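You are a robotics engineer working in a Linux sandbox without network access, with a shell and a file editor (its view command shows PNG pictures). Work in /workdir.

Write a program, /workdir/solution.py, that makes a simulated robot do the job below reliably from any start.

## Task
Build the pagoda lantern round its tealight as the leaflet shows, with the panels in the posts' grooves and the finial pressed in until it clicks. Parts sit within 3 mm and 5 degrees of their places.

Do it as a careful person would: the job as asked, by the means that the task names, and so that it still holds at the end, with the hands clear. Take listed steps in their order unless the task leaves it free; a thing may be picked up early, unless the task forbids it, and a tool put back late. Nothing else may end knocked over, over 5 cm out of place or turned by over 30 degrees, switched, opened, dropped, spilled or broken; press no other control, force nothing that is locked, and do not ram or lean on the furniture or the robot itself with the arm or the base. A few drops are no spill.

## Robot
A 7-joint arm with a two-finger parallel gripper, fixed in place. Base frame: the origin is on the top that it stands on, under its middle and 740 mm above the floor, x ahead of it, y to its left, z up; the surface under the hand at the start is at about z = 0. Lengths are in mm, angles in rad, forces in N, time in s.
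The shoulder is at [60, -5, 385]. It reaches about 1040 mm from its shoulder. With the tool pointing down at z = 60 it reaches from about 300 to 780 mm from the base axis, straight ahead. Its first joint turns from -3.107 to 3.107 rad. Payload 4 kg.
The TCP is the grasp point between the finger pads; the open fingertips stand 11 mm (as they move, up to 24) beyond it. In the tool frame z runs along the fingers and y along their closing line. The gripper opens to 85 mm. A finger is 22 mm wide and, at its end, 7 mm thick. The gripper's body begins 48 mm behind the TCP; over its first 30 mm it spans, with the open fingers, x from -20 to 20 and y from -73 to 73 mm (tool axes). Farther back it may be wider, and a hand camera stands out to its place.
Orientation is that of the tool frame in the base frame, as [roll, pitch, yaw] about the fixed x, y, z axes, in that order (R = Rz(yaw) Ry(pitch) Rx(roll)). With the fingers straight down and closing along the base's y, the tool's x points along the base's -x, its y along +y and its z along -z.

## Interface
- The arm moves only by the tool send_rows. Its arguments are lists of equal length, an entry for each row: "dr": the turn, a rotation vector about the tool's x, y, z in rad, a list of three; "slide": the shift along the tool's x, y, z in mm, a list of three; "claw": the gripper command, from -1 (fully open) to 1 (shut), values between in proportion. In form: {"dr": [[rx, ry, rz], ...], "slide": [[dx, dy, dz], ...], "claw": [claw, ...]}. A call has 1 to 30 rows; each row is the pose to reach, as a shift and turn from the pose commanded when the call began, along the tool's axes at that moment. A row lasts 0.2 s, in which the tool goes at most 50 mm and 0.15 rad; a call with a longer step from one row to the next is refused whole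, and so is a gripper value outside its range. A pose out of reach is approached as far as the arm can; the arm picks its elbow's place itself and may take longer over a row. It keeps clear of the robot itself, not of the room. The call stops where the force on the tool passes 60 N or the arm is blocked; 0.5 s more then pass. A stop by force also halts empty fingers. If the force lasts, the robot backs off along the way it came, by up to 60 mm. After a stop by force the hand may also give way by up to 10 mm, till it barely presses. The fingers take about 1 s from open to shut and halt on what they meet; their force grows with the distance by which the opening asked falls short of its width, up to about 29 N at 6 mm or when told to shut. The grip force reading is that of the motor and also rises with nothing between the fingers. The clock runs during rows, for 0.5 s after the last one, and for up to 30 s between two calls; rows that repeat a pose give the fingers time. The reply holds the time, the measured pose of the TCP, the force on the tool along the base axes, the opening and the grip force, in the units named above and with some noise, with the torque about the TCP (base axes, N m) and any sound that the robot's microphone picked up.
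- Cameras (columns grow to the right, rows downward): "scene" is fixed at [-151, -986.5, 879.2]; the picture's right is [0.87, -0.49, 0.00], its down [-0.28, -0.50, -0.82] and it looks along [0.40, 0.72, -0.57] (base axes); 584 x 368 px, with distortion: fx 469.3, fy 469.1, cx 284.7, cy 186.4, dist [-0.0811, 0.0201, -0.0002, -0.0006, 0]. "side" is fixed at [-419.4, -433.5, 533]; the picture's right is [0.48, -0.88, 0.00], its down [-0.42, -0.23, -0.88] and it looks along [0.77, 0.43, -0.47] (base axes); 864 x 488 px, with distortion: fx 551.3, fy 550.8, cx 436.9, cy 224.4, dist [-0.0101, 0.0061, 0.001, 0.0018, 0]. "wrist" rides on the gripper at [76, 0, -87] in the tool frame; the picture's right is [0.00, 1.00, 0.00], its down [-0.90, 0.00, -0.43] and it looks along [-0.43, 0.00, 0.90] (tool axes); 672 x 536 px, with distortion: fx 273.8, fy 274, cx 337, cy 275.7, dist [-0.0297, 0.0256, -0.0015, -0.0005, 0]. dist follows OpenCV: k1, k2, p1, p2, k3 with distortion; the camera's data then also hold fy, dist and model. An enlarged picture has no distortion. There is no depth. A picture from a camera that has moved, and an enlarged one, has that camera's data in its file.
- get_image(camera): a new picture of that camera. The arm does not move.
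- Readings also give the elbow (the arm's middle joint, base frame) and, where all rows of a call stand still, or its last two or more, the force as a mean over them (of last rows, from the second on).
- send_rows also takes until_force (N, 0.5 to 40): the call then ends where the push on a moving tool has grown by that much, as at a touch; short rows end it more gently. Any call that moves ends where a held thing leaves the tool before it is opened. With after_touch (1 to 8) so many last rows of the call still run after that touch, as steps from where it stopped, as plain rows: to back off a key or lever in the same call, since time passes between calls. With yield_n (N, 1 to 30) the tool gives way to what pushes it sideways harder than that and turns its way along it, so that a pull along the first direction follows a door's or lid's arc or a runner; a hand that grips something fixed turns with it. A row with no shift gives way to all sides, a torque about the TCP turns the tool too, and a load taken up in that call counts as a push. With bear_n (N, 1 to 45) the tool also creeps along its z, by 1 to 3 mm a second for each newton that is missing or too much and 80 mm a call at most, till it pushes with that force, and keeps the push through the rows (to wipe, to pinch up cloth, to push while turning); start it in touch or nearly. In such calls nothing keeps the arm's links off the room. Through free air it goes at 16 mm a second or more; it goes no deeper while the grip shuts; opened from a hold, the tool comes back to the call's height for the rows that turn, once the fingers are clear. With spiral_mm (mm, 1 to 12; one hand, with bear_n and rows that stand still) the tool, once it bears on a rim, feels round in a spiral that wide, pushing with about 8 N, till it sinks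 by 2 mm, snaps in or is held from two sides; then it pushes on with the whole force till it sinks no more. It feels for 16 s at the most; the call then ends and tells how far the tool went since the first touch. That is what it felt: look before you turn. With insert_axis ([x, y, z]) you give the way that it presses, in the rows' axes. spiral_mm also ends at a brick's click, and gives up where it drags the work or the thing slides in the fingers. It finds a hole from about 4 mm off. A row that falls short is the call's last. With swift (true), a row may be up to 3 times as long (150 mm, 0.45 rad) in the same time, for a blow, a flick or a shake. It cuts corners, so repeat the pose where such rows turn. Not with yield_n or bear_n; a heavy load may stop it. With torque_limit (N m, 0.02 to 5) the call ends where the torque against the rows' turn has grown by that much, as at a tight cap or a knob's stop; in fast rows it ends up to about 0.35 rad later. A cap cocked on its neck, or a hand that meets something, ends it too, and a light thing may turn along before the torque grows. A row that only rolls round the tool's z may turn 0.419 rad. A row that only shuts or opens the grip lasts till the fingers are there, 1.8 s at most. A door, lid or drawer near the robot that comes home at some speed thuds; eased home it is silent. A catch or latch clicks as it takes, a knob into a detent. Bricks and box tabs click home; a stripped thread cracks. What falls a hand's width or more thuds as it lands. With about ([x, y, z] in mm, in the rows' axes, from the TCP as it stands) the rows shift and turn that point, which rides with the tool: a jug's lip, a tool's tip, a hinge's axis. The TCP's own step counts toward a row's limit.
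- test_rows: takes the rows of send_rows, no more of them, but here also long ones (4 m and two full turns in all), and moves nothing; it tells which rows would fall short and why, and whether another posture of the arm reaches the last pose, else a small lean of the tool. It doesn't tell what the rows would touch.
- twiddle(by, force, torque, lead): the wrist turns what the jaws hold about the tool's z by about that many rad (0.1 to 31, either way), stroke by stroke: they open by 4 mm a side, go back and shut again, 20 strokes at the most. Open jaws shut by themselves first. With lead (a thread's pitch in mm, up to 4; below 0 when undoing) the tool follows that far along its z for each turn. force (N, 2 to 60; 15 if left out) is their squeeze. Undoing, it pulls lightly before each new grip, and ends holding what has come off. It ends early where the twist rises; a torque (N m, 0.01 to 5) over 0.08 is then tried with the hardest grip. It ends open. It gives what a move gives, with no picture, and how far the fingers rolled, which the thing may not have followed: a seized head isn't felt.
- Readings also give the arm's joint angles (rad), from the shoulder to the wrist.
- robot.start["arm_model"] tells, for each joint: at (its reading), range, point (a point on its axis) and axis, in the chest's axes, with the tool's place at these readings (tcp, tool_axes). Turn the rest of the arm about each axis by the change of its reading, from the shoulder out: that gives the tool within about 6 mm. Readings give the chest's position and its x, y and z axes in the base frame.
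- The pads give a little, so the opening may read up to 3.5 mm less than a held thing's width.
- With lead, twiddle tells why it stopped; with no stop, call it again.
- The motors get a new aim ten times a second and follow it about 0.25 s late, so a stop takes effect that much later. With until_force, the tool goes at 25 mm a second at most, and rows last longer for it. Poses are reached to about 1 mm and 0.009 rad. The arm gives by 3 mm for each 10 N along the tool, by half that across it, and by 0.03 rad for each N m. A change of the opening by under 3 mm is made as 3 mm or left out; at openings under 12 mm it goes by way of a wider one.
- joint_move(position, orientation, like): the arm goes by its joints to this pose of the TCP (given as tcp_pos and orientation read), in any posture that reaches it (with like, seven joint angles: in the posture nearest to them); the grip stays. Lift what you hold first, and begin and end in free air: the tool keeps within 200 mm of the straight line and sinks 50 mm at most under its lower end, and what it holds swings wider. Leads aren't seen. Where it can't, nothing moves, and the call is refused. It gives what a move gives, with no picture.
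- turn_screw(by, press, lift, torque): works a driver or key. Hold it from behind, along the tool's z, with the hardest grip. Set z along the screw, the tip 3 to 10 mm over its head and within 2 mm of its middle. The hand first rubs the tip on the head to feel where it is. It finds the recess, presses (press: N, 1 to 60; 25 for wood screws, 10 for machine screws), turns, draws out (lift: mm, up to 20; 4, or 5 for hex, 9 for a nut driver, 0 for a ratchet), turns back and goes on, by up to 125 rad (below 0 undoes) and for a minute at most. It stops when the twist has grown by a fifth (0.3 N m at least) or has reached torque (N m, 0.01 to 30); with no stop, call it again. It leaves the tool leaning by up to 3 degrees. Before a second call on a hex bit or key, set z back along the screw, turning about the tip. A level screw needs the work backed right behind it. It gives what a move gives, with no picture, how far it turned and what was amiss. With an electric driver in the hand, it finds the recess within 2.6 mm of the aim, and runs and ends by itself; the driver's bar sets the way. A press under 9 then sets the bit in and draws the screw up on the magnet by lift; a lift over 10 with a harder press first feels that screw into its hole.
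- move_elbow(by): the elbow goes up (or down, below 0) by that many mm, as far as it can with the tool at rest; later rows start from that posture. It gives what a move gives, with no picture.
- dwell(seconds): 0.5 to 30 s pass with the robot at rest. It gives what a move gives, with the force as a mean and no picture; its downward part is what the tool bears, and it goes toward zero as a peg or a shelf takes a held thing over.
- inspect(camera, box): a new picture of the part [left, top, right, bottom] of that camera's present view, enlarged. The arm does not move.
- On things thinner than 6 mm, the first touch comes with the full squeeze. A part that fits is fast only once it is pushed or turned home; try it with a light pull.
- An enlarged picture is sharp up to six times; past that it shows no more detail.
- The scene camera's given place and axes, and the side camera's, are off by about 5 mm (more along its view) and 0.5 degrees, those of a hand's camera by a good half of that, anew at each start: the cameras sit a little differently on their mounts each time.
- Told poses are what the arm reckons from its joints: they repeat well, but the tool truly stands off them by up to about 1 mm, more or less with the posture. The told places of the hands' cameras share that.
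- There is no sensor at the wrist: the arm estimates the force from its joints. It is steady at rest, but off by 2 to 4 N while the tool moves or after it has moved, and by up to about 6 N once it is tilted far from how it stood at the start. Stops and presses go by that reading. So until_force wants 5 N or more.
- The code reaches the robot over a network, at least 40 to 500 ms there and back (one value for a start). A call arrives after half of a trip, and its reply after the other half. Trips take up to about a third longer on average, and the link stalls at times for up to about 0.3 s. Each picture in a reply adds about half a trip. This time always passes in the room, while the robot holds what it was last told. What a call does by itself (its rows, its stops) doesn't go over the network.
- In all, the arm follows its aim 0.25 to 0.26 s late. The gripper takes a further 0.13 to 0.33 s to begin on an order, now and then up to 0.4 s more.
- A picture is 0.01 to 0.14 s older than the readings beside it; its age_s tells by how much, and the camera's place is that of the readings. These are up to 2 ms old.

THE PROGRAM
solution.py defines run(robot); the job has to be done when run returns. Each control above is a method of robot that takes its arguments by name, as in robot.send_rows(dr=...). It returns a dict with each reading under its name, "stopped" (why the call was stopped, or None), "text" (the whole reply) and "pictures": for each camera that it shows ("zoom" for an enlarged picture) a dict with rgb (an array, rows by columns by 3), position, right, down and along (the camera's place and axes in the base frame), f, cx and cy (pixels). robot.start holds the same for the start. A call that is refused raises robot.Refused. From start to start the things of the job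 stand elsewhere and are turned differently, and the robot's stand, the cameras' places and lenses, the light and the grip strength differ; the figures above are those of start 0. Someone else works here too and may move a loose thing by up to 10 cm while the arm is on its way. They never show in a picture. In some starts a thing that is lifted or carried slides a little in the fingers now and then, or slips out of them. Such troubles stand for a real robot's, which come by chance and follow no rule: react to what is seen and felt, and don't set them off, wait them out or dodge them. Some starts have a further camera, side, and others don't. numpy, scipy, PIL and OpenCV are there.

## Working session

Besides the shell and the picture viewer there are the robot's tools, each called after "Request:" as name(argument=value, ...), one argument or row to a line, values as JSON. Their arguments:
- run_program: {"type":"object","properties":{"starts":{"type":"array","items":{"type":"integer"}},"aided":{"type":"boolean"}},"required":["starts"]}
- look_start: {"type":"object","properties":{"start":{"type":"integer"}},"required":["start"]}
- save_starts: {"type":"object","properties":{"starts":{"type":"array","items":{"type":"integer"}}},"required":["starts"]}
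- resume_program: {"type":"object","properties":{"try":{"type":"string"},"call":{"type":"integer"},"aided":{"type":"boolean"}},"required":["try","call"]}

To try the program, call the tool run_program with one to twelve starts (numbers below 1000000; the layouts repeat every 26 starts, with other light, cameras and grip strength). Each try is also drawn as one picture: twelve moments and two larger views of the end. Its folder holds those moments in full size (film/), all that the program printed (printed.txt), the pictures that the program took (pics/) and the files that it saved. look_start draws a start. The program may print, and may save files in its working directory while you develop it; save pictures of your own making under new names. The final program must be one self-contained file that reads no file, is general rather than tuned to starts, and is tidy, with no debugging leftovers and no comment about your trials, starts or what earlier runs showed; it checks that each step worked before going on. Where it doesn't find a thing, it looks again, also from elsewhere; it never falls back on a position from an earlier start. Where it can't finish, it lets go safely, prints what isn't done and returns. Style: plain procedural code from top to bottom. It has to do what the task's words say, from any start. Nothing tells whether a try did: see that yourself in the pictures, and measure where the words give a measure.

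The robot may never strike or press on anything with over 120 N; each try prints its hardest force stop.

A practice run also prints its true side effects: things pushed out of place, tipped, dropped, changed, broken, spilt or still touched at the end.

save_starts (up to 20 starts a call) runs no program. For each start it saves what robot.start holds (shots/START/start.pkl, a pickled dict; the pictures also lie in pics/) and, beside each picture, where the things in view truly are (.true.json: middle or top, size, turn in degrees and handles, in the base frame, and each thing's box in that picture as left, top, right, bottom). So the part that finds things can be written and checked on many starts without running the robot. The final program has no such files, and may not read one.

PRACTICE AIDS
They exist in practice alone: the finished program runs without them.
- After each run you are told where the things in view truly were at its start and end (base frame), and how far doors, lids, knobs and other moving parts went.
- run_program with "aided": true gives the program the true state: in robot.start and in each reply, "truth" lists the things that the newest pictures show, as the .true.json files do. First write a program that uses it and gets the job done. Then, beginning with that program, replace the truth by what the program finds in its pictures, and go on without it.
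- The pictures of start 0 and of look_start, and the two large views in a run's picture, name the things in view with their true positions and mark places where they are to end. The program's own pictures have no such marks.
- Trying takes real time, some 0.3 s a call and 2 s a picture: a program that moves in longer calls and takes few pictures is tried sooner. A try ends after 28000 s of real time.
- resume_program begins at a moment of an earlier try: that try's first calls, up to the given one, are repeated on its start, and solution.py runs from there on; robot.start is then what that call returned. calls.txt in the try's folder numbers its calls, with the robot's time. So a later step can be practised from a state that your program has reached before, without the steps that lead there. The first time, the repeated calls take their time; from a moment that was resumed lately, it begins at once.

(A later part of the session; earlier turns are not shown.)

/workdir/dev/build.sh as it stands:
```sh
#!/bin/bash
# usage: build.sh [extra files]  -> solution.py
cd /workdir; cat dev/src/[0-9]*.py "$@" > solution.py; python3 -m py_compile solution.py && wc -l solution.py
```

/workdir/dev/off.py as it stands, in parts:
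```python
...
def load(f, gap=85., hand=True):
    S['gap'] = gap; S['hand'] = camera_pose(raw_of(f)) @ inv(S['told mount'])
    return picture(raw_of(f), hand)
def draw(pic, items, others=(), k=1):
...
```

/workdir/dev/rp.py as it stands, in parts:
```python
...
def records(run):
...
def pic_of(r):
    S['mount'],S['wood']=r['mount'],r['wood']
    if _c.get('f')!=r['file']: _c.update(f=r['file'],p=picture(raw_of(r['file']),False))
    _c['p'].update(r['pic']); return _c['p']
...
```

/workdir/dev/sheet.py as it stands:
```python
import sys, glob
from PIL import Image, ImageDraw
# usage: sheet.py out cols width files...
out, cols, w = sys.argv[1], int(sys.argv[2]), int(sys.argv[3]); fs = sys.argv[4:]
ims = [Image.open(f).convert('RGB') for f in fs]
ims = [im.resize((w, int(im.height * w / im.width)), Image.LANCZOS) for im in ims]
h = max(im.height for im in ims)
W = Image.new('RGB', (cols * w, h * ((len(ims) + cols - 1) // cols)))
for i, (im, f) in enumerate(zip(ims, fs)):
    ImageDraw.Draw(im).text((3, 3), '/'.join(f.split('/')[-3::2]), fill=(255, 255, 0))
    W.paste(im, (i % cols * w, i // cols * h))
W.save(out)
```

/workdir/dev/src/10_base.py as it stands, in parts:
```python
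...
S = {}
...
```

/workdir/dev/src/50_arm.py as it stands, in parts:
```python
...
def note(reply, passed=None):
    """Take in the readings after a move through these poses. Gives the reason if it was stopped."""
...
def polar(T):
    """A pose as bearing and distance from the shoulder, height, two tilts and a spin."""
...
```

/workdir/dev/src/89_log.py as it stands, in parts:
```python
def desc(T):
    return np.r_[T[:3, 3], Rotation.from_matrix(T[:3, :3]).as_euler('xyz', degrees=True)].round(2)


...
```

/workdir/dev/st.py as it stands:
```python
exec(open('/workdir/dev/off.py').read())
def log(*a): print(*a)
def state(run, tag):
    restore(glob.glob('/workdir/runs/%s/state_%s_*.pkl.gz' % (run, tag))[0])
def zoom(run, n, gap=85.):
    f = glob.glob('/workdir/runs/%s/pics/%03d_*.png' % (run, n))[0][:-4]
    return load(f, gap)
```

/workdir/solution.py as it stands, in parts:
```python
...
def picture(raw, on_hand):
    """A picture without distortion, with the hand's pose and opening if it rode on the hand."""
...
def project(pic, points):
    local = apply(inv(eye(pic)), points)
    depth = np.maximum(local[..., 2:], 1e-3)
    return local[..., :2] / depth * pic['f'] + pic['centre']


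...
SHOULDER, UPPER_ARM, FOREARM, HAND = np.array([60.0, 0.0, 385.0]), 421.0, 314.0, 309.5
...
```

```bash
cd /workdir; grep -B4 -E "MISSED" runs/024_start2/log.txt | sed 's/  */ /g' | cut -c1-150 | head -n 48; grep -E "LOST|REPLY|placed" runs/024_start2/log.txt | sed 's/  */ /g' | cut -c1-200
```

```text
[132 302 26] held post [-0.09 -0.14 0.86] [ 0.26 -0.47 0.07] 0.81
[132 302 26] base plinth [348.05 153.06 -0.09 0.04 0.02 11.2 ] [-0.34 0.04 -0.61] 0.97
[134 306 26] lined up [-0.75 0.03] [ 0.06 0.15 -0.17]
[135 308 26] lowered [ 0.02 0.19 15.65] [ 0.06 0.14 -0.23] True [0.2, 0.1, 1.9]
[135 308 26] MISSED post 15.65
[138 312 26] held post [-0.19 0. 0.17] [-0.09 -0.25 0.03] 0.82
[138 312 27] base plinth [347.71 153.05 -0.15 0.04 0.04 11.2 ] [-0.34 0.05 -0.06] 0.97
[140 316 27] lined up [-0.5 -0.49] [-0.17 0.27 -0.14]
[141 318 27] lowered [-0.52 -0.5 15.59] [-0.29 0.25 -0.25] True [0.3, 0.7, 1.2]
[141 318 27] MISSED post 15.59
--
[179 401 29] held post [ 0.15 -0.18 0.69] [-0.41 -0.84 -0.01] 0.87
[179 401 29] base plinth [348.33 153.25 0.42 0.01 0.1 11.16] [0.19 0.19 0.25] 0.94
[181 404 29] lined up [0.25 0.7 ] [0.15 0.18 0.34]
[182 407 29] lowered [ 0.04 0.47 15.05] [ 0.21 0.15 -0.24] True [0.4, 0.2, 2.5]
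[182 407 29] MISSED post 15.05
[185 410 29] held post [-0.04 -0.05 0.07] [ 0.14 -0.16 -0.06] 0.85
[185 410 29] base plinth [348.33 153.07 0.59 0. 0.09 11.15] [-0.03 -0.18 0.16] 0.94
[187 414 29] lined up [-0.43 0.2 ] [ 0.01 -0.05 0.08]
[188 417 29] lowered [-0.03 -0.16 15.16] [ 0.07 -0.04 0.04] True [-0.4, -0.2, 2.3]
[188 417 29] MISSED post 15.16
[191 420 29] held post [ 0.01 -0. -0.02] [ 0.04 0.1 -0.15] 0.86
[191 420 30] base plinth [348.35 153.11 0.53 -0.01 0.07 11.16] [ 0.02 0.04 -0.05] 0.95
[193 424 30] lined up [0.07 0.79] [ 0.15 -0.06 -0.15]
[194 426 30] lowered [ 0.28 -0.81 15.21] [ 0.08 -0.03 -0.03] True [0.7, 0.4, 2.1]
[194 426 30] MISSED post 15.21
[197 430 30] held post [-0.03 0. 0.02] [ 0.08 0.03 -0.07] 0.88
[197 430 30] base plinth [348.36 153.1 0.66 -0.02 0.05 11.18] [ 0.01 -0.01 0.13] 0.94
[199 434 30] lined up [0.23 0.19] [ 0.04 -0.15 -0.17]
[200 436 30] lowered [ 0.29 0.89 14.94] [ 0.1 -0.14 -0.33] True [0.1, -0.2, 2.6]
[200 436 30] MISSED post 14.94
[203 440 30] held post [-0.01 -0.04 0.06] [ 0.03 -0.09 -0.06] 0.89
[203 440 30] base plinth [348.19 153.2 0.61 -0.03 0.06 11.15] [-0.15 0.13 -0.05] 0.94
[205 443 30] lined up [-0.72 -0.05] [-0.26 0.15 0.12]
[206 446 30] lowered [ 0.5 -0.54 15.15] [-0.25 0.15 0.19] True [0.3, 0.2, 2.0]
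[206 446 30] MISSED post 15.15
[209 449 31] held post [-0.01 0.05 -0.01] [ 0.01 0.05 -0.01] 0.88
[209 449 31] base plinth [348.23 153.2 0.54 -0.03 0.05 11.16] [ 0.04 -0.01 -0.07] 0.95
[211 453 31] lined up [-0.23 0.14] [ 0.06 0.17 -0.17]
[212 456 31] lowered [-0.81 -0.37 15.02] [-0.1 0.09 -0.15] True [0.0, -0.5, 1.3]
[212 456 31] MISSED post 15.02
--
[232 498 32] held post [ 0.35 -0.21 0.75] [ 0.39 -0.36 -0.06] 0.84
[232 498 32] base plinth [348.43 152.92 0.39 0. 0.02 11.09] [ 0.1 -0.27 -0.18] 0.88
[234 501 32] lined up [ 0.38 -0.18] [-0.1 -0.13 -0.16]
[235 504 32] lowered [ 0.31 0.13 15.88] [-0.15 -0.09 0.02] True [0.2, 0.2, 3.6]
[235 504 32] MISSED post 15.88
[238 507 32] held post [ 0.28 -0.06 -0.2 ] [-0.05 0.14 -0.06] 0.79
[121 275 25] placed tealight [ 0.16 -0.48 0.19 -0.16 0.01 -0.04] 0.8 true ([349.0, 153.0, 35.0], -102.0, 0, [18.0, 51.0])
[150 334 27] placed post [ 0.04 -0.66 -0.54 0.27 -0.16 -0.01] 0.94 true ([400.0, 118.0, 66.0], 101.0, 0, [8.0, 124.0])
[168 374 28] placed post [ 0.23 -0.17 -0.73 0.76 -0.08 -0.03] 0.92 true ([383.0, 204.0, 66.0], 101.0, 0, [8.0, 124.0])
[221 472 31] placed post [ 0.42 -0.13 -1.46 0.7 -0.07 0.18] 0.96 true ([297.0, 188.0, 66.0], 101.0, 0, [8.0, 124.0])
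[268 559 34] placed post [ 0.03 -1.3 -1.35 0.44 -0.06 -0.24] 0.97 true ([314.0, 101.0, 66.0], 101.0, 0, [8.0, 124.0])
[285 597 36] placed panel [ 0.42 0.02 -0.22 -0.07 0.05 -0.11] 0.99 true ([358.0, 110.0, 73.0], -169.0, 0, [24.0, 122.0])
[302 634 37] placed panel [ 0.2 0.03 0.04 -0.13 0.01 -0.15] 0.99 true ([341.0, 196.0, 73.0], -169.0, 0, [24.0, 122.0])
[320 673 38] placed panel [ 0.35 0.01 -0.04 -0.26 0.17 -0.2 ] 0.88 true ([391.0, 162.0, 73.0], -79.0, 0, [24.0, 122.0])
```

```bash
cd /workdir; python3 dev/sheet.py out/a.png 2 640 runs/024_start1/film/00_0s.png runs/024_start1/film/03_94s.png start0/pics/000_scene.png start0/pics/000_side.png; ls shots | head -30 | tr '\n' ' '
```

```text
0 1 10 100 1001 11 12 13 135 14 15 16 17 18 19 2 20 21 22 23 24 25 26 27 3 4 48 5 6 7 
```

View /workdir/out/a.png

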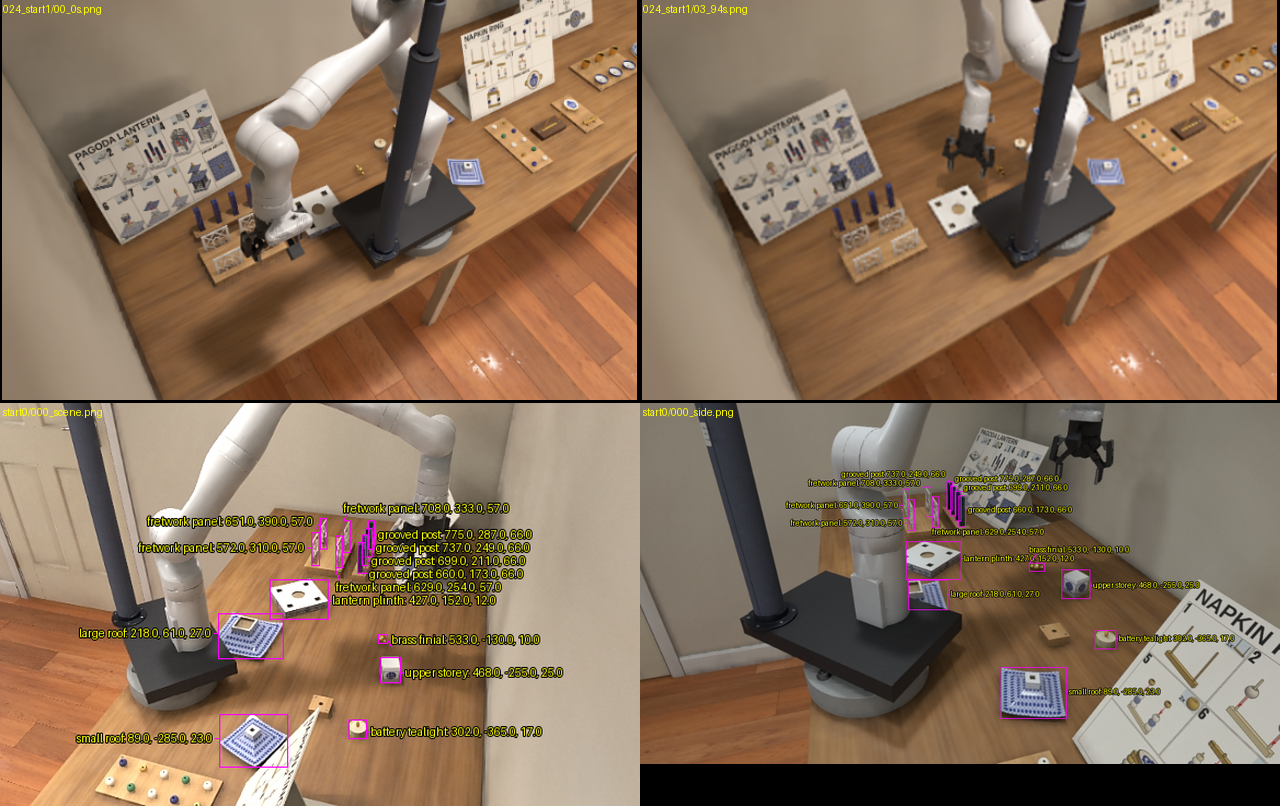

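```bash
cd /workdir; cat > /tmp/p.py <<'EOT'
exec(open('/workdir/solution.py').read())
import pickle
from PIL import Image
ims=[]
for st,cam in ((1,'scene'),(0,'scene'),(0,'side'),(4,'scene')):
    s=pickle.load(open('shots/%d/start.pkl'%st,'rb'))
    pic=picture(s['pictures'][cam],False)
    im=np.uint8(pic['rgb']).copy(); k=1.5
    im=cv2.resize(im,None,fx=k,fy=k)
    for z in range(100,1000,100):
        a=np.linspace(0,6.3,30); uv=project(pic,np.c_[-35+28*np.cos(a),180+28*np.sin(a),0*a+z])*k
        cv2.polylines(im,[np.int32(uv)],False,(255,255,0),1)
    e=np.array(s['elbow']); 
    uv=project(pic,np.array([SHOULDER,e]))*k; cv2.polylines(im,[np.int32(uv)],False,(255,0,0),1)
    ims.append(cv2.resize(im,(760,480)))
    print(st,s['elbow'],s['joint angles'],s['tcp_pos'])
Image.fromarray(np.vstack([np.hstack(ims[:2]),np.hstack(ims[2:])])).save('out/a.png')
for st in range(26):
    s=pickle.load(open('shots/%d/start.pkl'%st,'rb')); print(st,np.round(s['tcp_pos']),np.round(s['joint angles'],2),np.round(s['elbow']))
EOT
python3 /tmp/p.py
```

```text
1 [37.0, 188.0, 761.2] [1.724, 0.469, -0.119, 1.435, 0.056, 1.243, 1.292] [-51.3, 472.2, 349.8]
0 [357.8, -3.9, 682.0] [0.01, 0.778, 0.728, 1.346, -0.524, 1.213, -2.386] [575.5, -200.3, 258.6]
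0 [357.8, -3.9, 682.0] [0.01, 0.778, 0.728, 1.346, -0.524, 1.213, -2.386] [575.5, -200.3, 258.6]
4 [266.0, 36.0, 749.9] [0.202, 0.527, -0.48, 1.564, 0.262, 1.115, 2.4] [470.5, 231.7, 303.6]
0 [ 576. -200.  259.] [ 0.01  0.78  0.73  1.35 -0.52  1.21 -2.39] [358.  -4. 682.]
1 [-51. 472. 350.] [ 1.72  0.47 -0.12  1.44  0.06  1.24  1.29] [ 37. 188. 761.]
2 [523. 124. 265.] [-0.19  0.66 -0.74  1.59  0.49  1.08  2.47] [309. -55. 720.]
3 [512.   1. 318.] [-0.7   0.76 -1.26  1.59  0.74  1.34  2.48] [ 271. -191.  695.]
4 [470. 232. 304.] [ 0.2   0.53 -0.48  1.56  0.26  1.12  2.4 ] [266.  36. 750.]
5 [526. 231. 299.] [ 0.18  0.64 -0.49  1.38  0.31  1.19  2.44] [307.  38. 724.]
6 [527. 245. 275.] [ 0.2   0.69 -0.5   1.4   0.34  1.14  2.4 ] [320.  46. 712.]
7 [510. 154. 265.] [-0.11  0.65 -0.72  1.61  0.47  1.07  2.41] [308. -35. 723.]
8 [368. 400. 336.] [ 0.94  0.52  0.05  1.4  -0.03  1.23  2.25] [187. 165. 750.]
9 [475. 264. 330.] [ 0.3   0.53 -0.43  1.44  0.23  1.22  2.39] [264.  57. 748.]
10 [422. 333. 296.] [ 0.64  0.54 -0.16  1.51  0.09  1.1   2.32] [235. 124. 747.]
11 [132. 440. 325.] [ 1.34  0.4  -0.1   1.62  0.04  1.12  1.69] [103. 159. 772.]
12 [449.  98. 353.] [-0.31  0.37 -0.76  1.7   0.27  1.18  2.62] [198. -52. 779.]
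13 [262. 340. 254.] [ 0.91  0.4  -0.17  1.9   0.09  0.84  2.02] [165. 126. 772.]
14 [434. 127. 297.] [-0.27  0.46 -0.83  1.82  0.39  1.03  2.43] [233. -55. 765.]
15 [479. 256. 339.] [ 0.25  0.53 -0.48  1.43  0.25  1.24  2.38] [267.  46. 749.]
16 [269. 463. 294.] [ 1.07  0.57 -0.12  1.45  0.07  1.12  1.94] [173. 196. 739.]
17 [272. 358. 277.] [ 0.93  0.4  -0.14  1.8   0.07  0.94  2.04] [164. 129. 772.]
18 [483. 283. 270.] [ 0.39  0.62 -0.33  1.48  0.22  1.07  2.38] [287.  87. 728.]
19 [493. 228. 338.] [ 0.15  0.55 -0.54  1.43  0.29  1.24  2.42] [273.  26. 747.]
20 [355. 266. 329.] [ 0.6   0.3  -0.18  1.77  0.06  1.08  2.35] [165.  65. 787.]
21 [ 524. -233.  310.] [-0.17  0.6   0.51  1.4  -0.3   1.21 -2.44] [296. -47. 730.]
22 [547.  -2. 352.] [-0.62  0.75 -1.19  1.4   0.69  1.44  2.58] [ 284. -172.  697.]
23 [ 378. -390.  286.] [-0.85  0.56  0.07  1.49 -0.04  1.09 -2.22] [ 205. -172.  741.]
24 [ 416. -309.  284.] [-0.61  0.5   0.16  1.61 -0.09  1.04 -2.35] [ 222. -121.  754.]
25 [ 14. 460. 350.] [ 1.59  0.41 -0.12  1.52  0.05  1.21  1.43] [ 62. 169. 770.]
```

View /workdir/out/a.png

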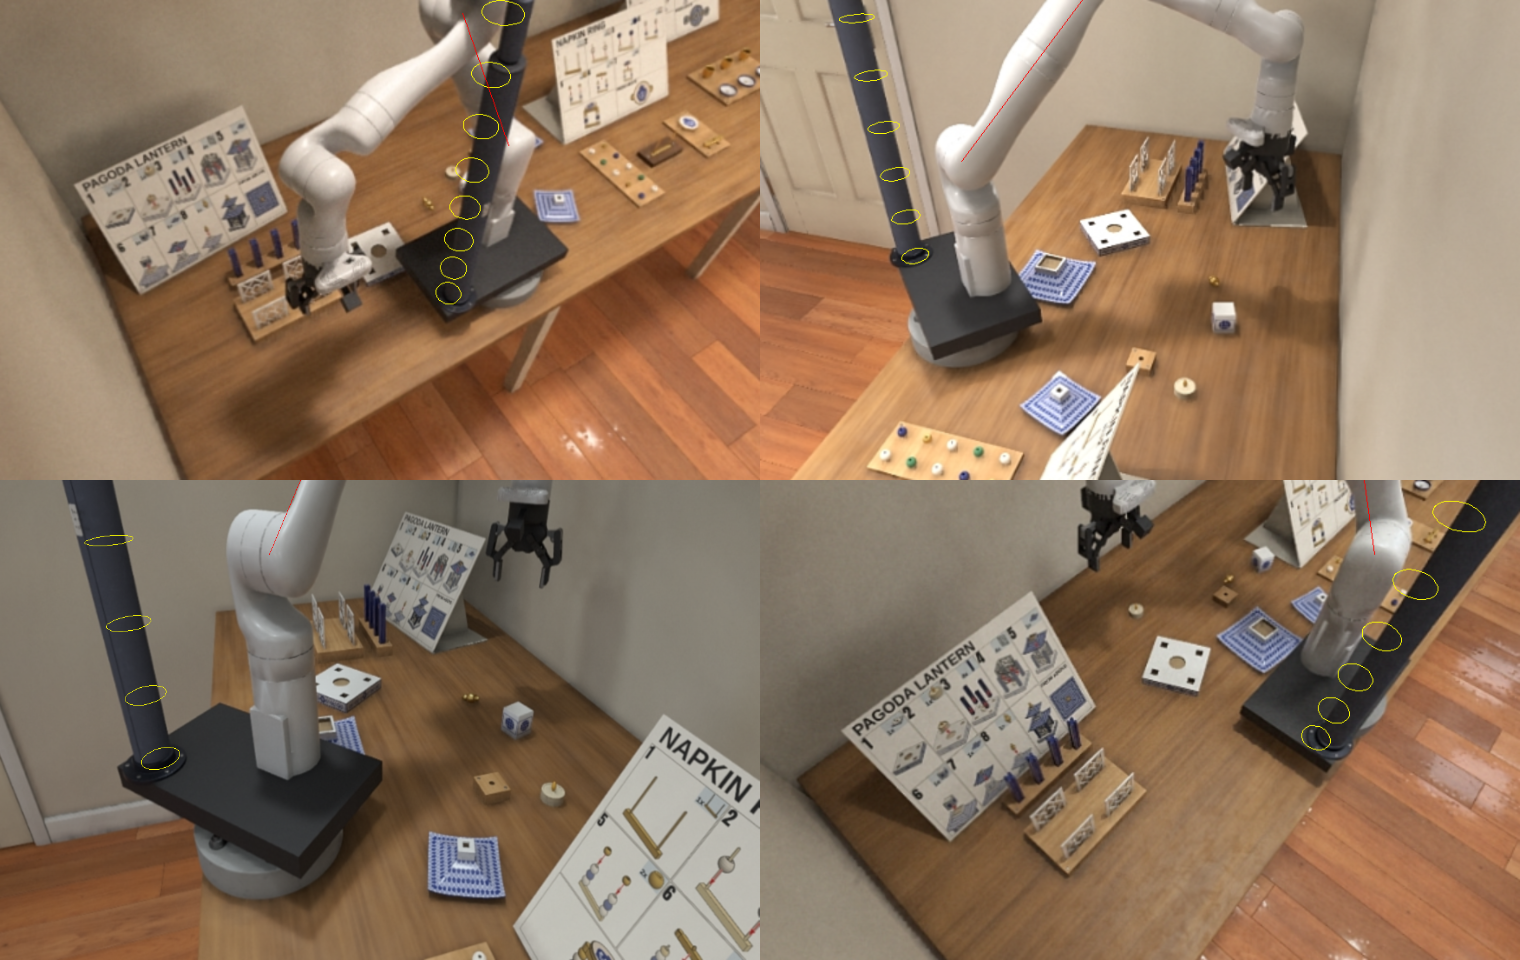

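```bash
cd /workdir; cat > /tmp/exp.py <<'EOT'


def run(robot):
    np.set_printoptions(suppress=True, linewidth=200, precision=2)
    import pickle
    s0 = pickle.load(open('/workdir/shots/1/start.pkl', 'rb'))
    S.update(robot=robot, claw=-1.0, held=None, clicked=False, model=s0['arm_model'])
    r = robot.start
    print({k: v for k, v in r.items() if k in ('tcp_pos', 'joint angles', 'elbow')}, [k for k in r if 'lean' in k or 'leant' in k])
    r = robot.dwell(seconds=0.5)
    note(r)
    print(r['elbow'], r['joint angles'], polar(S['hand']), r['wrist_force'], [k for k in r if 'leant' in k])
    from PIL import Image
    Image.fromarray(np.uint8(robot.get_image(camera='scene')['pictures']['scene']['rgb'])).save('sc.png')
    for k in range(3):
        r = robot.move_elbow(by=250)
        print(r['elbow'], r['joint angles'], [k for k in r if 'leant' in k])
EOT
dev/build.sh /tmp/exp.py
```

```text
1762 solution.py
```

Request:
resume_program(
  try="024_start1",
  call=46,
  aided=true,
)

```text
start 1: the program ran to its end; ended at 103 s after 5 calls; force stops 0; side effects: none; picture: runs/025_start1/film.png
truly, at the start (base frame, mm): lantern plinth middle [183.0, 224.0, 12.0], turned -3.0 degrees; battery tealight middle [311.0, -95.0, 17.0], turned 92.0 degrees; grooved post middle [295.0, 551.0, 66.0], turned -90.0 degrees; fretwork panel middle [135.0, 536.0, 57.0], turned -90.0 degrees; grooved post middle [295.0, 497.0, 66.0], turned -90.0 degrees; fretwork panel middle [135.0, 424.0, 57.0], turned -90.0 degrees; grooved post middle [295.0, 443.0, 66.0], turned -90.0 degrees; fretwork panel middle [215.0, 536.0, 57.0], turned -90.0 degrees; grooved post middle [295.0, 389.0, 66.0], turned -90.0 degrees; fretwork panel middle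 [215.0, 424.0, 57.0], turned -90.0 degrees; large roof middle [345.0, -306.0, 27.0], turned -178.0 degrees; upper storey middle [241.0, -97.0, 25.0], turned -57.0 degrees; small roof middle [73.0, -261.0, 23.0], turned -121.0 degrees; brass finial middle [251.0, 25.0, 10.0], turned -128.0 degrees
truly, at the end (base frame, mm): lantern plinth middle [183.0, 224.0, 12.0], turned -3.0 degrees; battery tealight middle [311.0, -95.0, 17.0], turned 92.0 degrees; grooved post middle [295.0, 551.0, 66.0], turned -90.0 degrees; fretwork panel middle [135.0, 536.0, 57.0], turned -90.0 degrees; grooved post middle [295.0, 497.0, 66.0], turned -90.0 degrees; fretwork panel middle [135.0, 424.0, 57.0], turned -90.0 degrees; grooved post middle [295.0, 443.0, 66.0], turned -90.0 degrees; fretwork panel middle [215.0, 536.0, 57.0], turned -90.0 degrees; grooved post middle [295.0, 389.0, 66.0], turned -90.0 degrees; fretwork panel middle [215.0, 424.0, 57.0], turned -90.0 degrees; large roof middle [345.0, -306.0, 27.0], turned -178.0 degrees; upper storey middle [241.0, -97.0, 25.0], turned -57.0 degrees; small roof middle [73.0, -261.0, 23.0], turned -121.0 degrees; brass finial middle [251.0, 25.0, 10.0], turned -128.0 degrees
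{'tcp_pos': [176.7, 251.9, 190.3], 'joint angles': [1.984, 0.761, 0.984, 2.047, -0.391, 1.021, -2.152], 'elbow': [-50.9, 272.0, 686.0]} []
[-50.9, 272.0, 686.0] [1.986, 0.759, 0.984, 2.049, -0.391, 1.021, -2.152] [  65.14  277.31  190.8   -14.47   20.27 -144.26] [-0.1, 0.6, 1.1] []
[48.9, 237.1, 732.0] [1.644, 0.593, 0.442, 2.035, -0.031, 0.939, -2.583] []
[88.0, 226.1, 738.0] [1.471, 0.571, 0.197, 2.03, 0.108, 0.944, -2.747] []
[88.0, 226.9, 738.0] [1.473, 0.571, 0.199, 2.03, 0.108, 0.944, -2.745] []
```

```bash
cd /workdir; python3 dev/sheet.py out/a.png 2 700 runs/025_start1/sc.png runs/024_start1/pics/$(ls runs/024_start1/pics | grep png | sed -n 16p)
```

```text
(no output)
```

View /workdir/out/a.png

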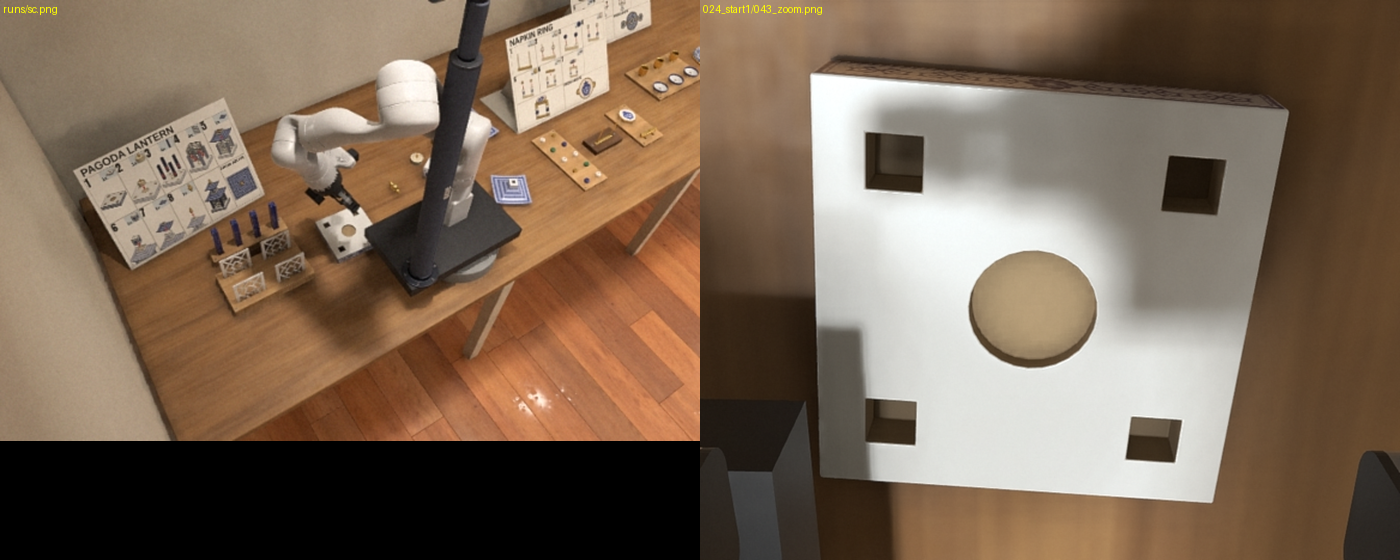

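```bash
cd /workdir; cat dev/rp.py; for s in 0 1 2 3 6 8 9 10; do grep -E "mount" runs/024_start$s/log.txt | sed 's/  */ /g' | cut -c1-200; done; grep -E "^\[(1[0-9][0-9]|2[0-7][0-9]) " runs/024_start2/log.txt | grep -E "plan post|take post" | sed 's/  */ /g' | cut -c1-170; sed -n '/^\[33[0-9] /p;/^\[34[0-9] /p' runs/024_start2/log.txt | sed 's/  */ /g' | cut -c1-170 | head -20
```

```text
exec(open('/workdir/dev/st.py').read())
def records(run):
    out=[]; f=open('/workdir/runs/%s/fits.pkl'%run,'rb')
    idx=[(json.load(open(j)),j[:-5]) for j in sorted(glob.glob('/workdir/runs/%s/pics/*.json'%run)) if 'true' not in j]
    pos=np.array([c['position'] for c,_ in idx]); lens=np.array([(c['f'],c['cx'],c['cy']) for c,_ in idx])
    while True:
        try: r=pickle.load(f)
        except EOFError: break
        p=r['pic']; d=norm(pos-p['told'][:3,3])+norm(lens-np.r_[p['f'],p['centre']])
        r['file']=idx[int(d.argmin())][1]; r['run']=run; r['name']=r['args'][0]; out.append(r)
    return out
_c={}
def pic_of(r):
    S['mount'],S['wood']=r['mount'],r['wood']
    if _c.get('f')!=r['file']: _c.update(f=r['file'],p=picture(raw_of(r['file']),False))
    _c['p'].update(r['pic']); return _c['p']
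def refit(r): return fit([pic_of(r)],*r['args'])
def show(r,T=None,k=1):
    im=draw(pic_of(r),[(r['name'],r['found'][0] if T is None else T)],r['args'][4],k)
    cv2.putText(im,'%s %d %s %.2f'%(r['run'],r['calls'],r['frames'][1] if r['frames'][0]=='measure' else r['frames'][0],r['found'][1]),(4,22),0,0.7,(255,255,0),2); return im
[44 97 6] mount [-2.21 -1.53 0.01] [0.12 0.01 0.17] plinth [426.07 152.28 -0.07 0.02 -0.04 84.61] misfit 1.78
[48 100 6] mount [-0.45 1.89 -1.5 ] [ 0.26 -0.15 -0.16] plinth [182.87 223.95 -0.17 -0.11 -0.03 -3.5 ] misfit 2.88
[50 108 6] mount [ 0.46 -1.51 2.62] [0.19 0.5 0.09] plinth [348.12 152.86 0.12 -0.03 -0. 11.16] misfit 2.8
[49 119 6] mount [1.19 1.07 2.51] [-0.01 0.09 0. ] plinth [428.52 20.16 -0.27 -0.04 -0.06 -0.09] misfit 1.17
[46 103 6] mount [-0.03 0.04 -3.24] [ 0.12 -0.18 0.43] plinth [348.01 103.63 -0.76 0.06 -0.02 5.31] misfit 2.14
[51 117 6] mount [-1.61 -0.96 -1.11] [ 0.37 -0.2 0.07] plinth [447.82 141.86 0.02 -0.04 0.04 40.4 ] misfit 4.7
[47 112 6] mount [ 1.94 1.85 -5.86] [0.27 0.1 0.08] plinth [357.91 143.12 -0.17 0.09 -0.07 9.62] misfit 1.95
[48 105 6] mount [-4.47 -1.01 0.25] [ 0.08 -0.07 -0.12] plinth [460.19 69.26 -0.31 0.02 -0.06 47.29] misfit 3.38
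[121 275 25] plan post cost 11.7 pick [ 24. 704. 124. -15. -6. 112.] place [ 22. 277. 124. 3. 16. -10.]
[121 275 25] plan post cost 9.52 pick [ 22. 654. 124. -7. -3. 112.] place [ 19. 362. 125. 1. 8. -8.]
[121 275 26] plan post cost 6.95 pick [ 18. 555. 123. -7. -4. 117.] place [ 19. 362. 125. 2. 8. -8.]
[121 275 26] plan post cost 6.97 pick [ 21. 604. 124. -7. -3. 114.] place [ 19. 362. 125. 1. 8. -8.]
[124 284 26] take post [590.58 172.16 6.45 0.45 -0.15 45.03] moved [-0.63 -0.94 -0.78] 0.95 true ([590.0, 173.0, 66.0], -135.0, 0, [8.0, 124.0])
[150 334 27] plan post cost 11.69 pick [ 24. 704. 124. -15. -6. 112.] place [ 22. 276. 124. 3. 16. -10.]
[150 334 27] plan post cost 9.71 pick [ 22. 654. 124. -7. -3. 112.] place [ 32. 384. 124. 3. 7. -21.]
[150 334 27] plan post cost 7.16 pick [ 21. 604. 124. -7. -3. 114.] place [ 32. 384. 124. 3. 7. -21.]
[154 343 28] take post [629.22 209.76 7.59 -0.52 -0.14 44.46] moved [ 0.16 -1.98 -0.3 ] 0.92 true ([628.0, 211.0, 66.0], -135.0, 0, [8.0, 124.0])
[168 374 28] plan post cost 11.71 pick [ 24. 704. 124. -15. -6. 112.] place [ 22. 277. 124. 3. 16. -10.]
[168 374 28] plan post cost 11.54 pick [ 22. 654. 124. -7. -3. 112.] place [ 38. 304. 124. 4. 7. -27.]
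[171 382 29] take post [667.04 248.61 6.98 0.24 -0.18 45.33] moved [ 0.89 -1.24 -0.79] 0.96 true ([666.0, 249.0, 66.0], -135.0, 0, [8.0, 124.0])
[221 472 31] plan post cost 11.71 pick [ 24. 704. 124. -15. -6. 112.] place [ 22. 277. 124. 3. 16. -10.]
[224 480 32] take post [706.19 284.88 7.73 -1.19 0.05 44.7 ] moved [-0.52 -3.27 -0.25] 0.88 true ([704.0, 287.0, 66.0], -135.0, 0, [8.0, 124.0])
[331 696 39] held panel [-0.93 -0.3 1.91] [0.16 1.74 0.06] 0.78
[331 696 39] base plinth [348.13 152.47 0.42 -0. 0.13 11.2 ] [-0.12 -0.44 -0.1 ] 0.88
[331 696 39] post top [-44.1 -43.4 122.59] 0.95
[331 696 39] post top [-43.81 44.86 122.52] 0.85
[331 696 39] post top [ 44.14 -43.57 123.45] 0.86
[331 696 39] post top [ 44.19 44.95 123.29] 0.91
[333 700 39] lined up [-0.24 -0.4 ] [-0.14 0.1 -0.27]
[334 702 39] lowered [-0.76 -0.51 99.22] [-0.16 0.13 0.01] True [0.9, 0.7, 0.3]
[334 702 39] MISSED panel 99.22
[338 707 39] held panel [-0.01 -0.04 -0.17] [ 0.09 -0.75 0.05] 0.68
[338 707 39] base plinth [348.4 152.47 0.57 -0.01 0.14 11.14] [ 0.27 -0.05 0.16] 0.91
[338 707 39] post top [-44.06 -43.24 122.56] 0.95
[338 707 39] post top [-43.84 45.13 122.51] 0.88
[338 707 39] post top [ 44.1 -43.4 123.43] 0.87
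[338 707 39] post top [ 44.12 45.13 123.28] 0.83
[340 711 39] lined up [0.24 0.02] [-0.13 -0.18 -0.08]
[341 714 39] lowered [-2.36 0.96 99.11] [ 0.28 0.56 -0.33] True [1.5, 0.3, 1.6]
[341 714 39] MISSED panel 99.11
[345 718 40] held panel [-0.11 0.05 0.14] [0.16 0.04 0.04] 0.72
[345 718 40] base plinth [348.25 152.32 0.62 -0.01 0.16 11.2 ] [-0.18 -0.12 0.05] 0.9
```

```bash
cd /workdir; dev/build.sh >/dev/null; cat > /tmp/p.py <<'EOT'
exec(open('/workdir/dev/rp.py').read())
R=records('024_start2')
ims=[]
for c in (185,):
    rs=[r for r in R if r['calls']==c]
    p=pic_of(rs[0])
    print(c,[(r['name'],round(r['found'][1],2)) for r in rs],p['f'])
    im=draw(p,[(r['name'],r['found'][0]) for r in rs],(),2)
    ims.append(im)
from PIL import Image
Image.fromarray(ims[0]).save('out/a.png')
for r in R:
    if 'calibrate' in r['frames'][:1]: print(r['calls'],polar(r['pic']['hand']).round(),desc(r['found'][0]),round(r['found'][1],2))
EOT
python3 /tmp/p.py
```

```text
185 [('post', 0.85), ('plinth', 0.94)] 414.9
31 [ 33. 314. 255. -23. -11. -64.] [347.72 157.15   2.52   0.35  -0.15  11.24] 1.0
31 [ 33. 314. 255. -23. -11. -64.] [347.71 157.18   2.52   0.47  -0.14  11.24] 1.0
35 [ 31. 312. 256.   9.  10. 138.] [349.6  148.79   3.32  -0.54  -0.06  11.15] 1.0
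35 [ 31. 312. 256.   9.  10. 138.] [349.61 148.76   3.29  -0.65  -0.07  11.14] 1.0
38 [ 47. 307. 163. -22.  -0.  92.] [345.61 150.95   4.11  -0.44   0.33  10.83] 0.96
38 [ 47. 307. 163. -22.  -0.  92.] [345.6  150.95   4.11  -0.44   0.34  10.83] 0.96
41 [ 29. 442. 153.   0.  27.  -0.] [347.21 155.94   3.79   0.26   0.2   10.85] 0.89
41 [ 29. 442. 153.   0.  27.  -0.] [347.21 155.95   3.79   0.27   0.2   10.85] 0.89
47 [ 10. 307. 163.  22.  -1. -91.] [351.17 153.34   3.63   0.18  -0.37  10.87] 1.0
47 [ 10. 307. 163.  22.  -1. -91.] [351.17 153.34   3.63   0.18  -0.37  10.87] 1.0
50 [ 34. 324. 255. -25.  -2. -85.] [349.2  157.01   2.66   0.41  -0.38  11.24] 1.0
50 [ 34. 324. 255. -25.  -2. -85.] [349.21 157.04   2.67   0.51  -0.45  11.24] 1.0
```

View /workdir/out/a.png

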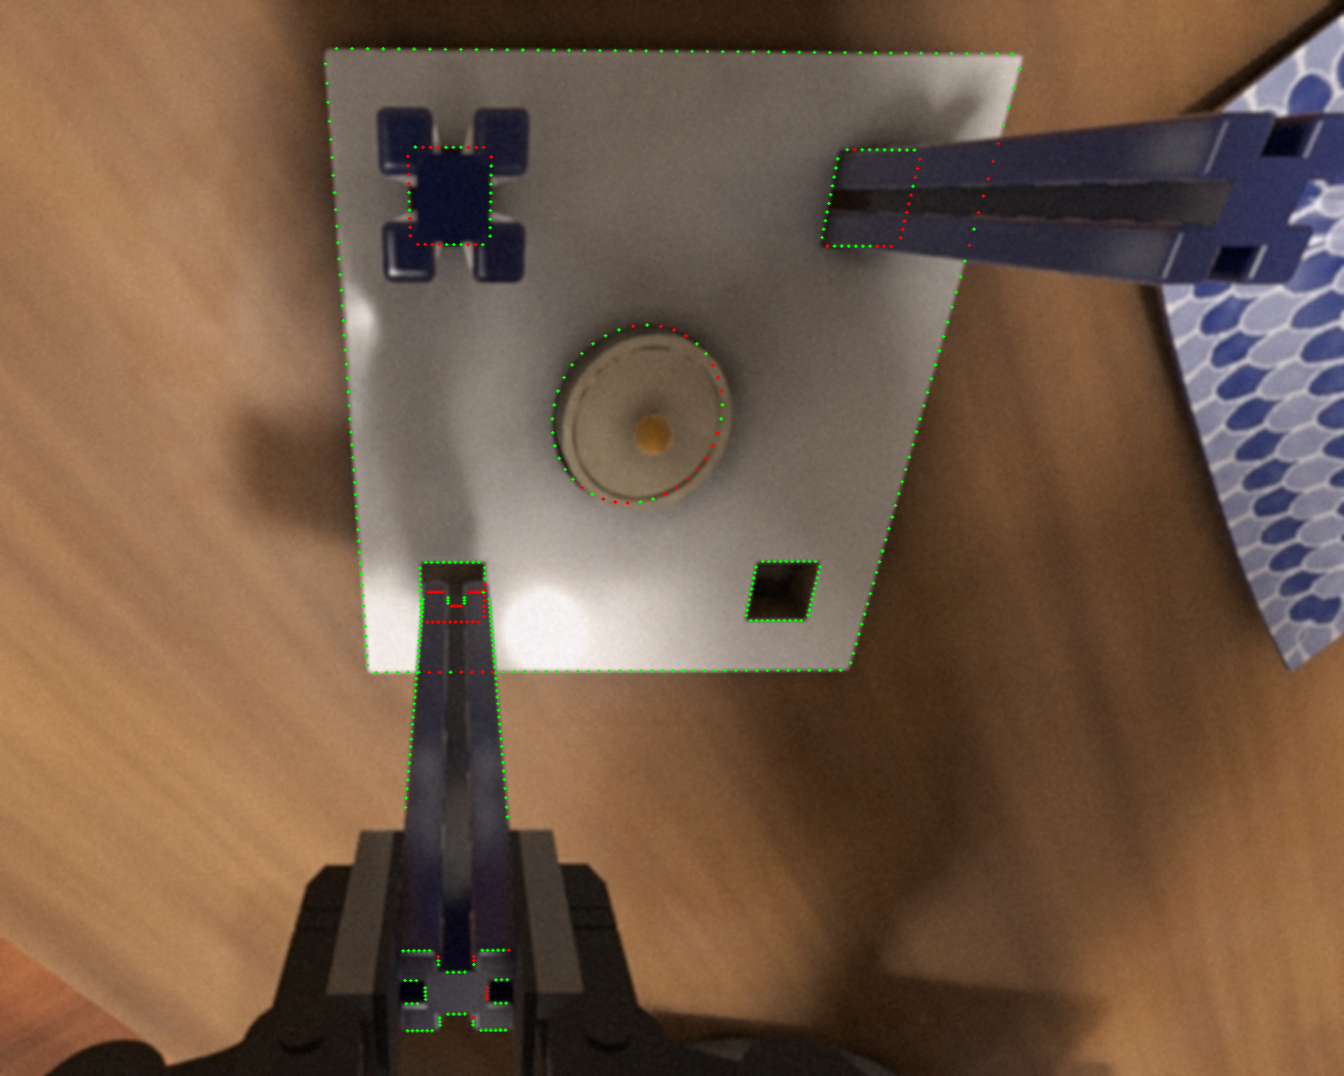

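```bash
cd /workdir; cat > dev/fv.py <<'EOT'
# usage: fv.py run_start call [k] [x0 y0 x1 y1 as fractions] -> out/a.png with all fits of that call
import sys
exec(open('/workdir/dev/rp.py').read())
R=records(sys.argv[1]); ims=[]
k=float(sys.argv[3]) if len(sys.argv)>3 else 1
for c in map(int,sys.argv[2].split(',')):
    rs=[r for r in R if r['calls']==c]
    p=pic_of(rs[0])
    print(c,[(r['name'],round(r['found'][1],2)) for r in rs],p['f'],polar(p['hand']).round())
    im=draw(p,[(r['name'],r['found'][0]) for r in rs],(),int(k))
    if len(sys.argv)>4:
        b=list(map(float,sys.argv[4:8])); h,w=im.shape[:2]; im=im[int(b[1]*h):int(b[3]*h),int(b[0]*w):int(b[2]*w)]
    ims.append(im)
from PIL import Image
h=min(i.shape[0] for i in ims)
Image.fromarray(np.hstack([i[:h] for i in ims])).save('/workdir/out/a.png')
EOT
python3 dev/fv.py 024_start2 338 2; sed -n '/^\[34[5-9] /p;/^\[3[5-9][0-9] /p' runs/024_start2/log.txt | grep -v "post top" | sed 's/  */ /g' | cut -c1-150 | head -32
```

```text
338 [('panel', 0.68), ('plinth', 0.91), ('post', 0.95), ('post', 0.88), ('post', 0.87), ('post', 0.83)] 498.2 [  34.  290.  257.   -6.    3. -113.]
[345 718 40] held panel [-0.11 0.05 0.14] [0.16 0.04 0.04] 0.72
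[345 718 40] base plinth [348.25 152.32 0.62 -0.01 0.16 11.2 ] [-0.18 -0.12 0.05] 0.9
[347 722 40] lined up [-0.07 -0.01] [-0.03 -0.07 0.41]
[348 725 40] lowered [-2.47 0.88 99.39] [ 0.12 0.31 -0.38] True [1.0, -0.3, 1.8]
[348 725 40] MISSED panel 99.39
[352 729 40] held panel [-0.21 0.14 0.41] [0.09 0.39 0.31] 0.71
[352 729 41] base plinth [348.11 152.35 0.56 -0.03 0.17 11.15] [-0.13 0.05 -0.06] 0.88
[354 733 41] lined up [0.1 0.02] [ 0.12 -0.03 0.18]
[355 736 41] lowered [-0.67 0.4 99.75] [ 0.08 -0.04 0.06] True [0.3, 0.0, 3.2]
[355 736 41] MISSED panel 99.75
[359 740 41] held panel [0.02 0.13 0.08] [-0.07 0.3 0.11] 0.71
[359 740 41] base plinth [348.24 152.23 0.57 -0.03 0.18 11.17] [ 0.1 -0.14 0.01] 0.94
[361 744 42] lined up [-0.3 -1.01] [-0.32 0.11 -0.36]
[362 747 42] lowered [-1.68 -0.22 99.29] [ 0.14 0.15 -0.23] True [0.6, -0.1, 2.3]
[362 747 42] MISSED panel 99.29
[366 751 42] held panel [-0.06 0.13 -0.18] [0.01 0.02 0.14] 0.73
[366 751 42] base plinth [348.24 152.41 0.5 -0.04 0.19 11.17] [ 0.04 0.18 -0.07] 0.9
[368 755 42] lined up [-0.18 -0.25] [ 0.09 0.01 -0.1 ]
[369 758 42] lowered [-1.93 1.24 98.97] [ 0.12 0.28 -0.19] True [1.5, 0.7, 2.5]
[369 758 42] MISSED panel 98.97
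[373 762 43] held panel [ 0.1 -0.1 -0.2] [ 0.12 -0.54 -0.02] 0.77
[373 762 43] base plinth [348.35 152.45 0.55 -0.04 0.2 11.16] [0.11 0.02 0.05] 0.91
[375 766 43] lined up [ 0.6 -0. ] [ 0.09 -0.14 -0.03]
[376 769 43] lowered [-3. 0.54 99.36] [ 0.13 -0.04 -0.16] True [1.4, -0.2, 2.0]
[376 769 43] MISSED panel 99.36
[380 773 43] held panel [-0.46 0.1 0.9 ] [-0.12 0.67 -0.02] 0.71
[380 773 44] base plinth [348.43 152.29 0.51 -0.05 0.2 11.16] [ 0.05 -0.17 -0.04] 0.88
[382 778 44] lined up [ 0.25 -0.6 ] [-0.14 -0.11 0.18]
[383 780 44] lowered [-0.37 -0.42 99.53] [ 0.06 0.38 -0.57] True [1.5, -0.5, 2.2]
[383 780 44] MISSED panel 99.53
[387 789 44] held panel [-1.06 0.2 1.47] [-0.03 1.22 -0.08] 0.74
[388 791 44] set down 22.4
```

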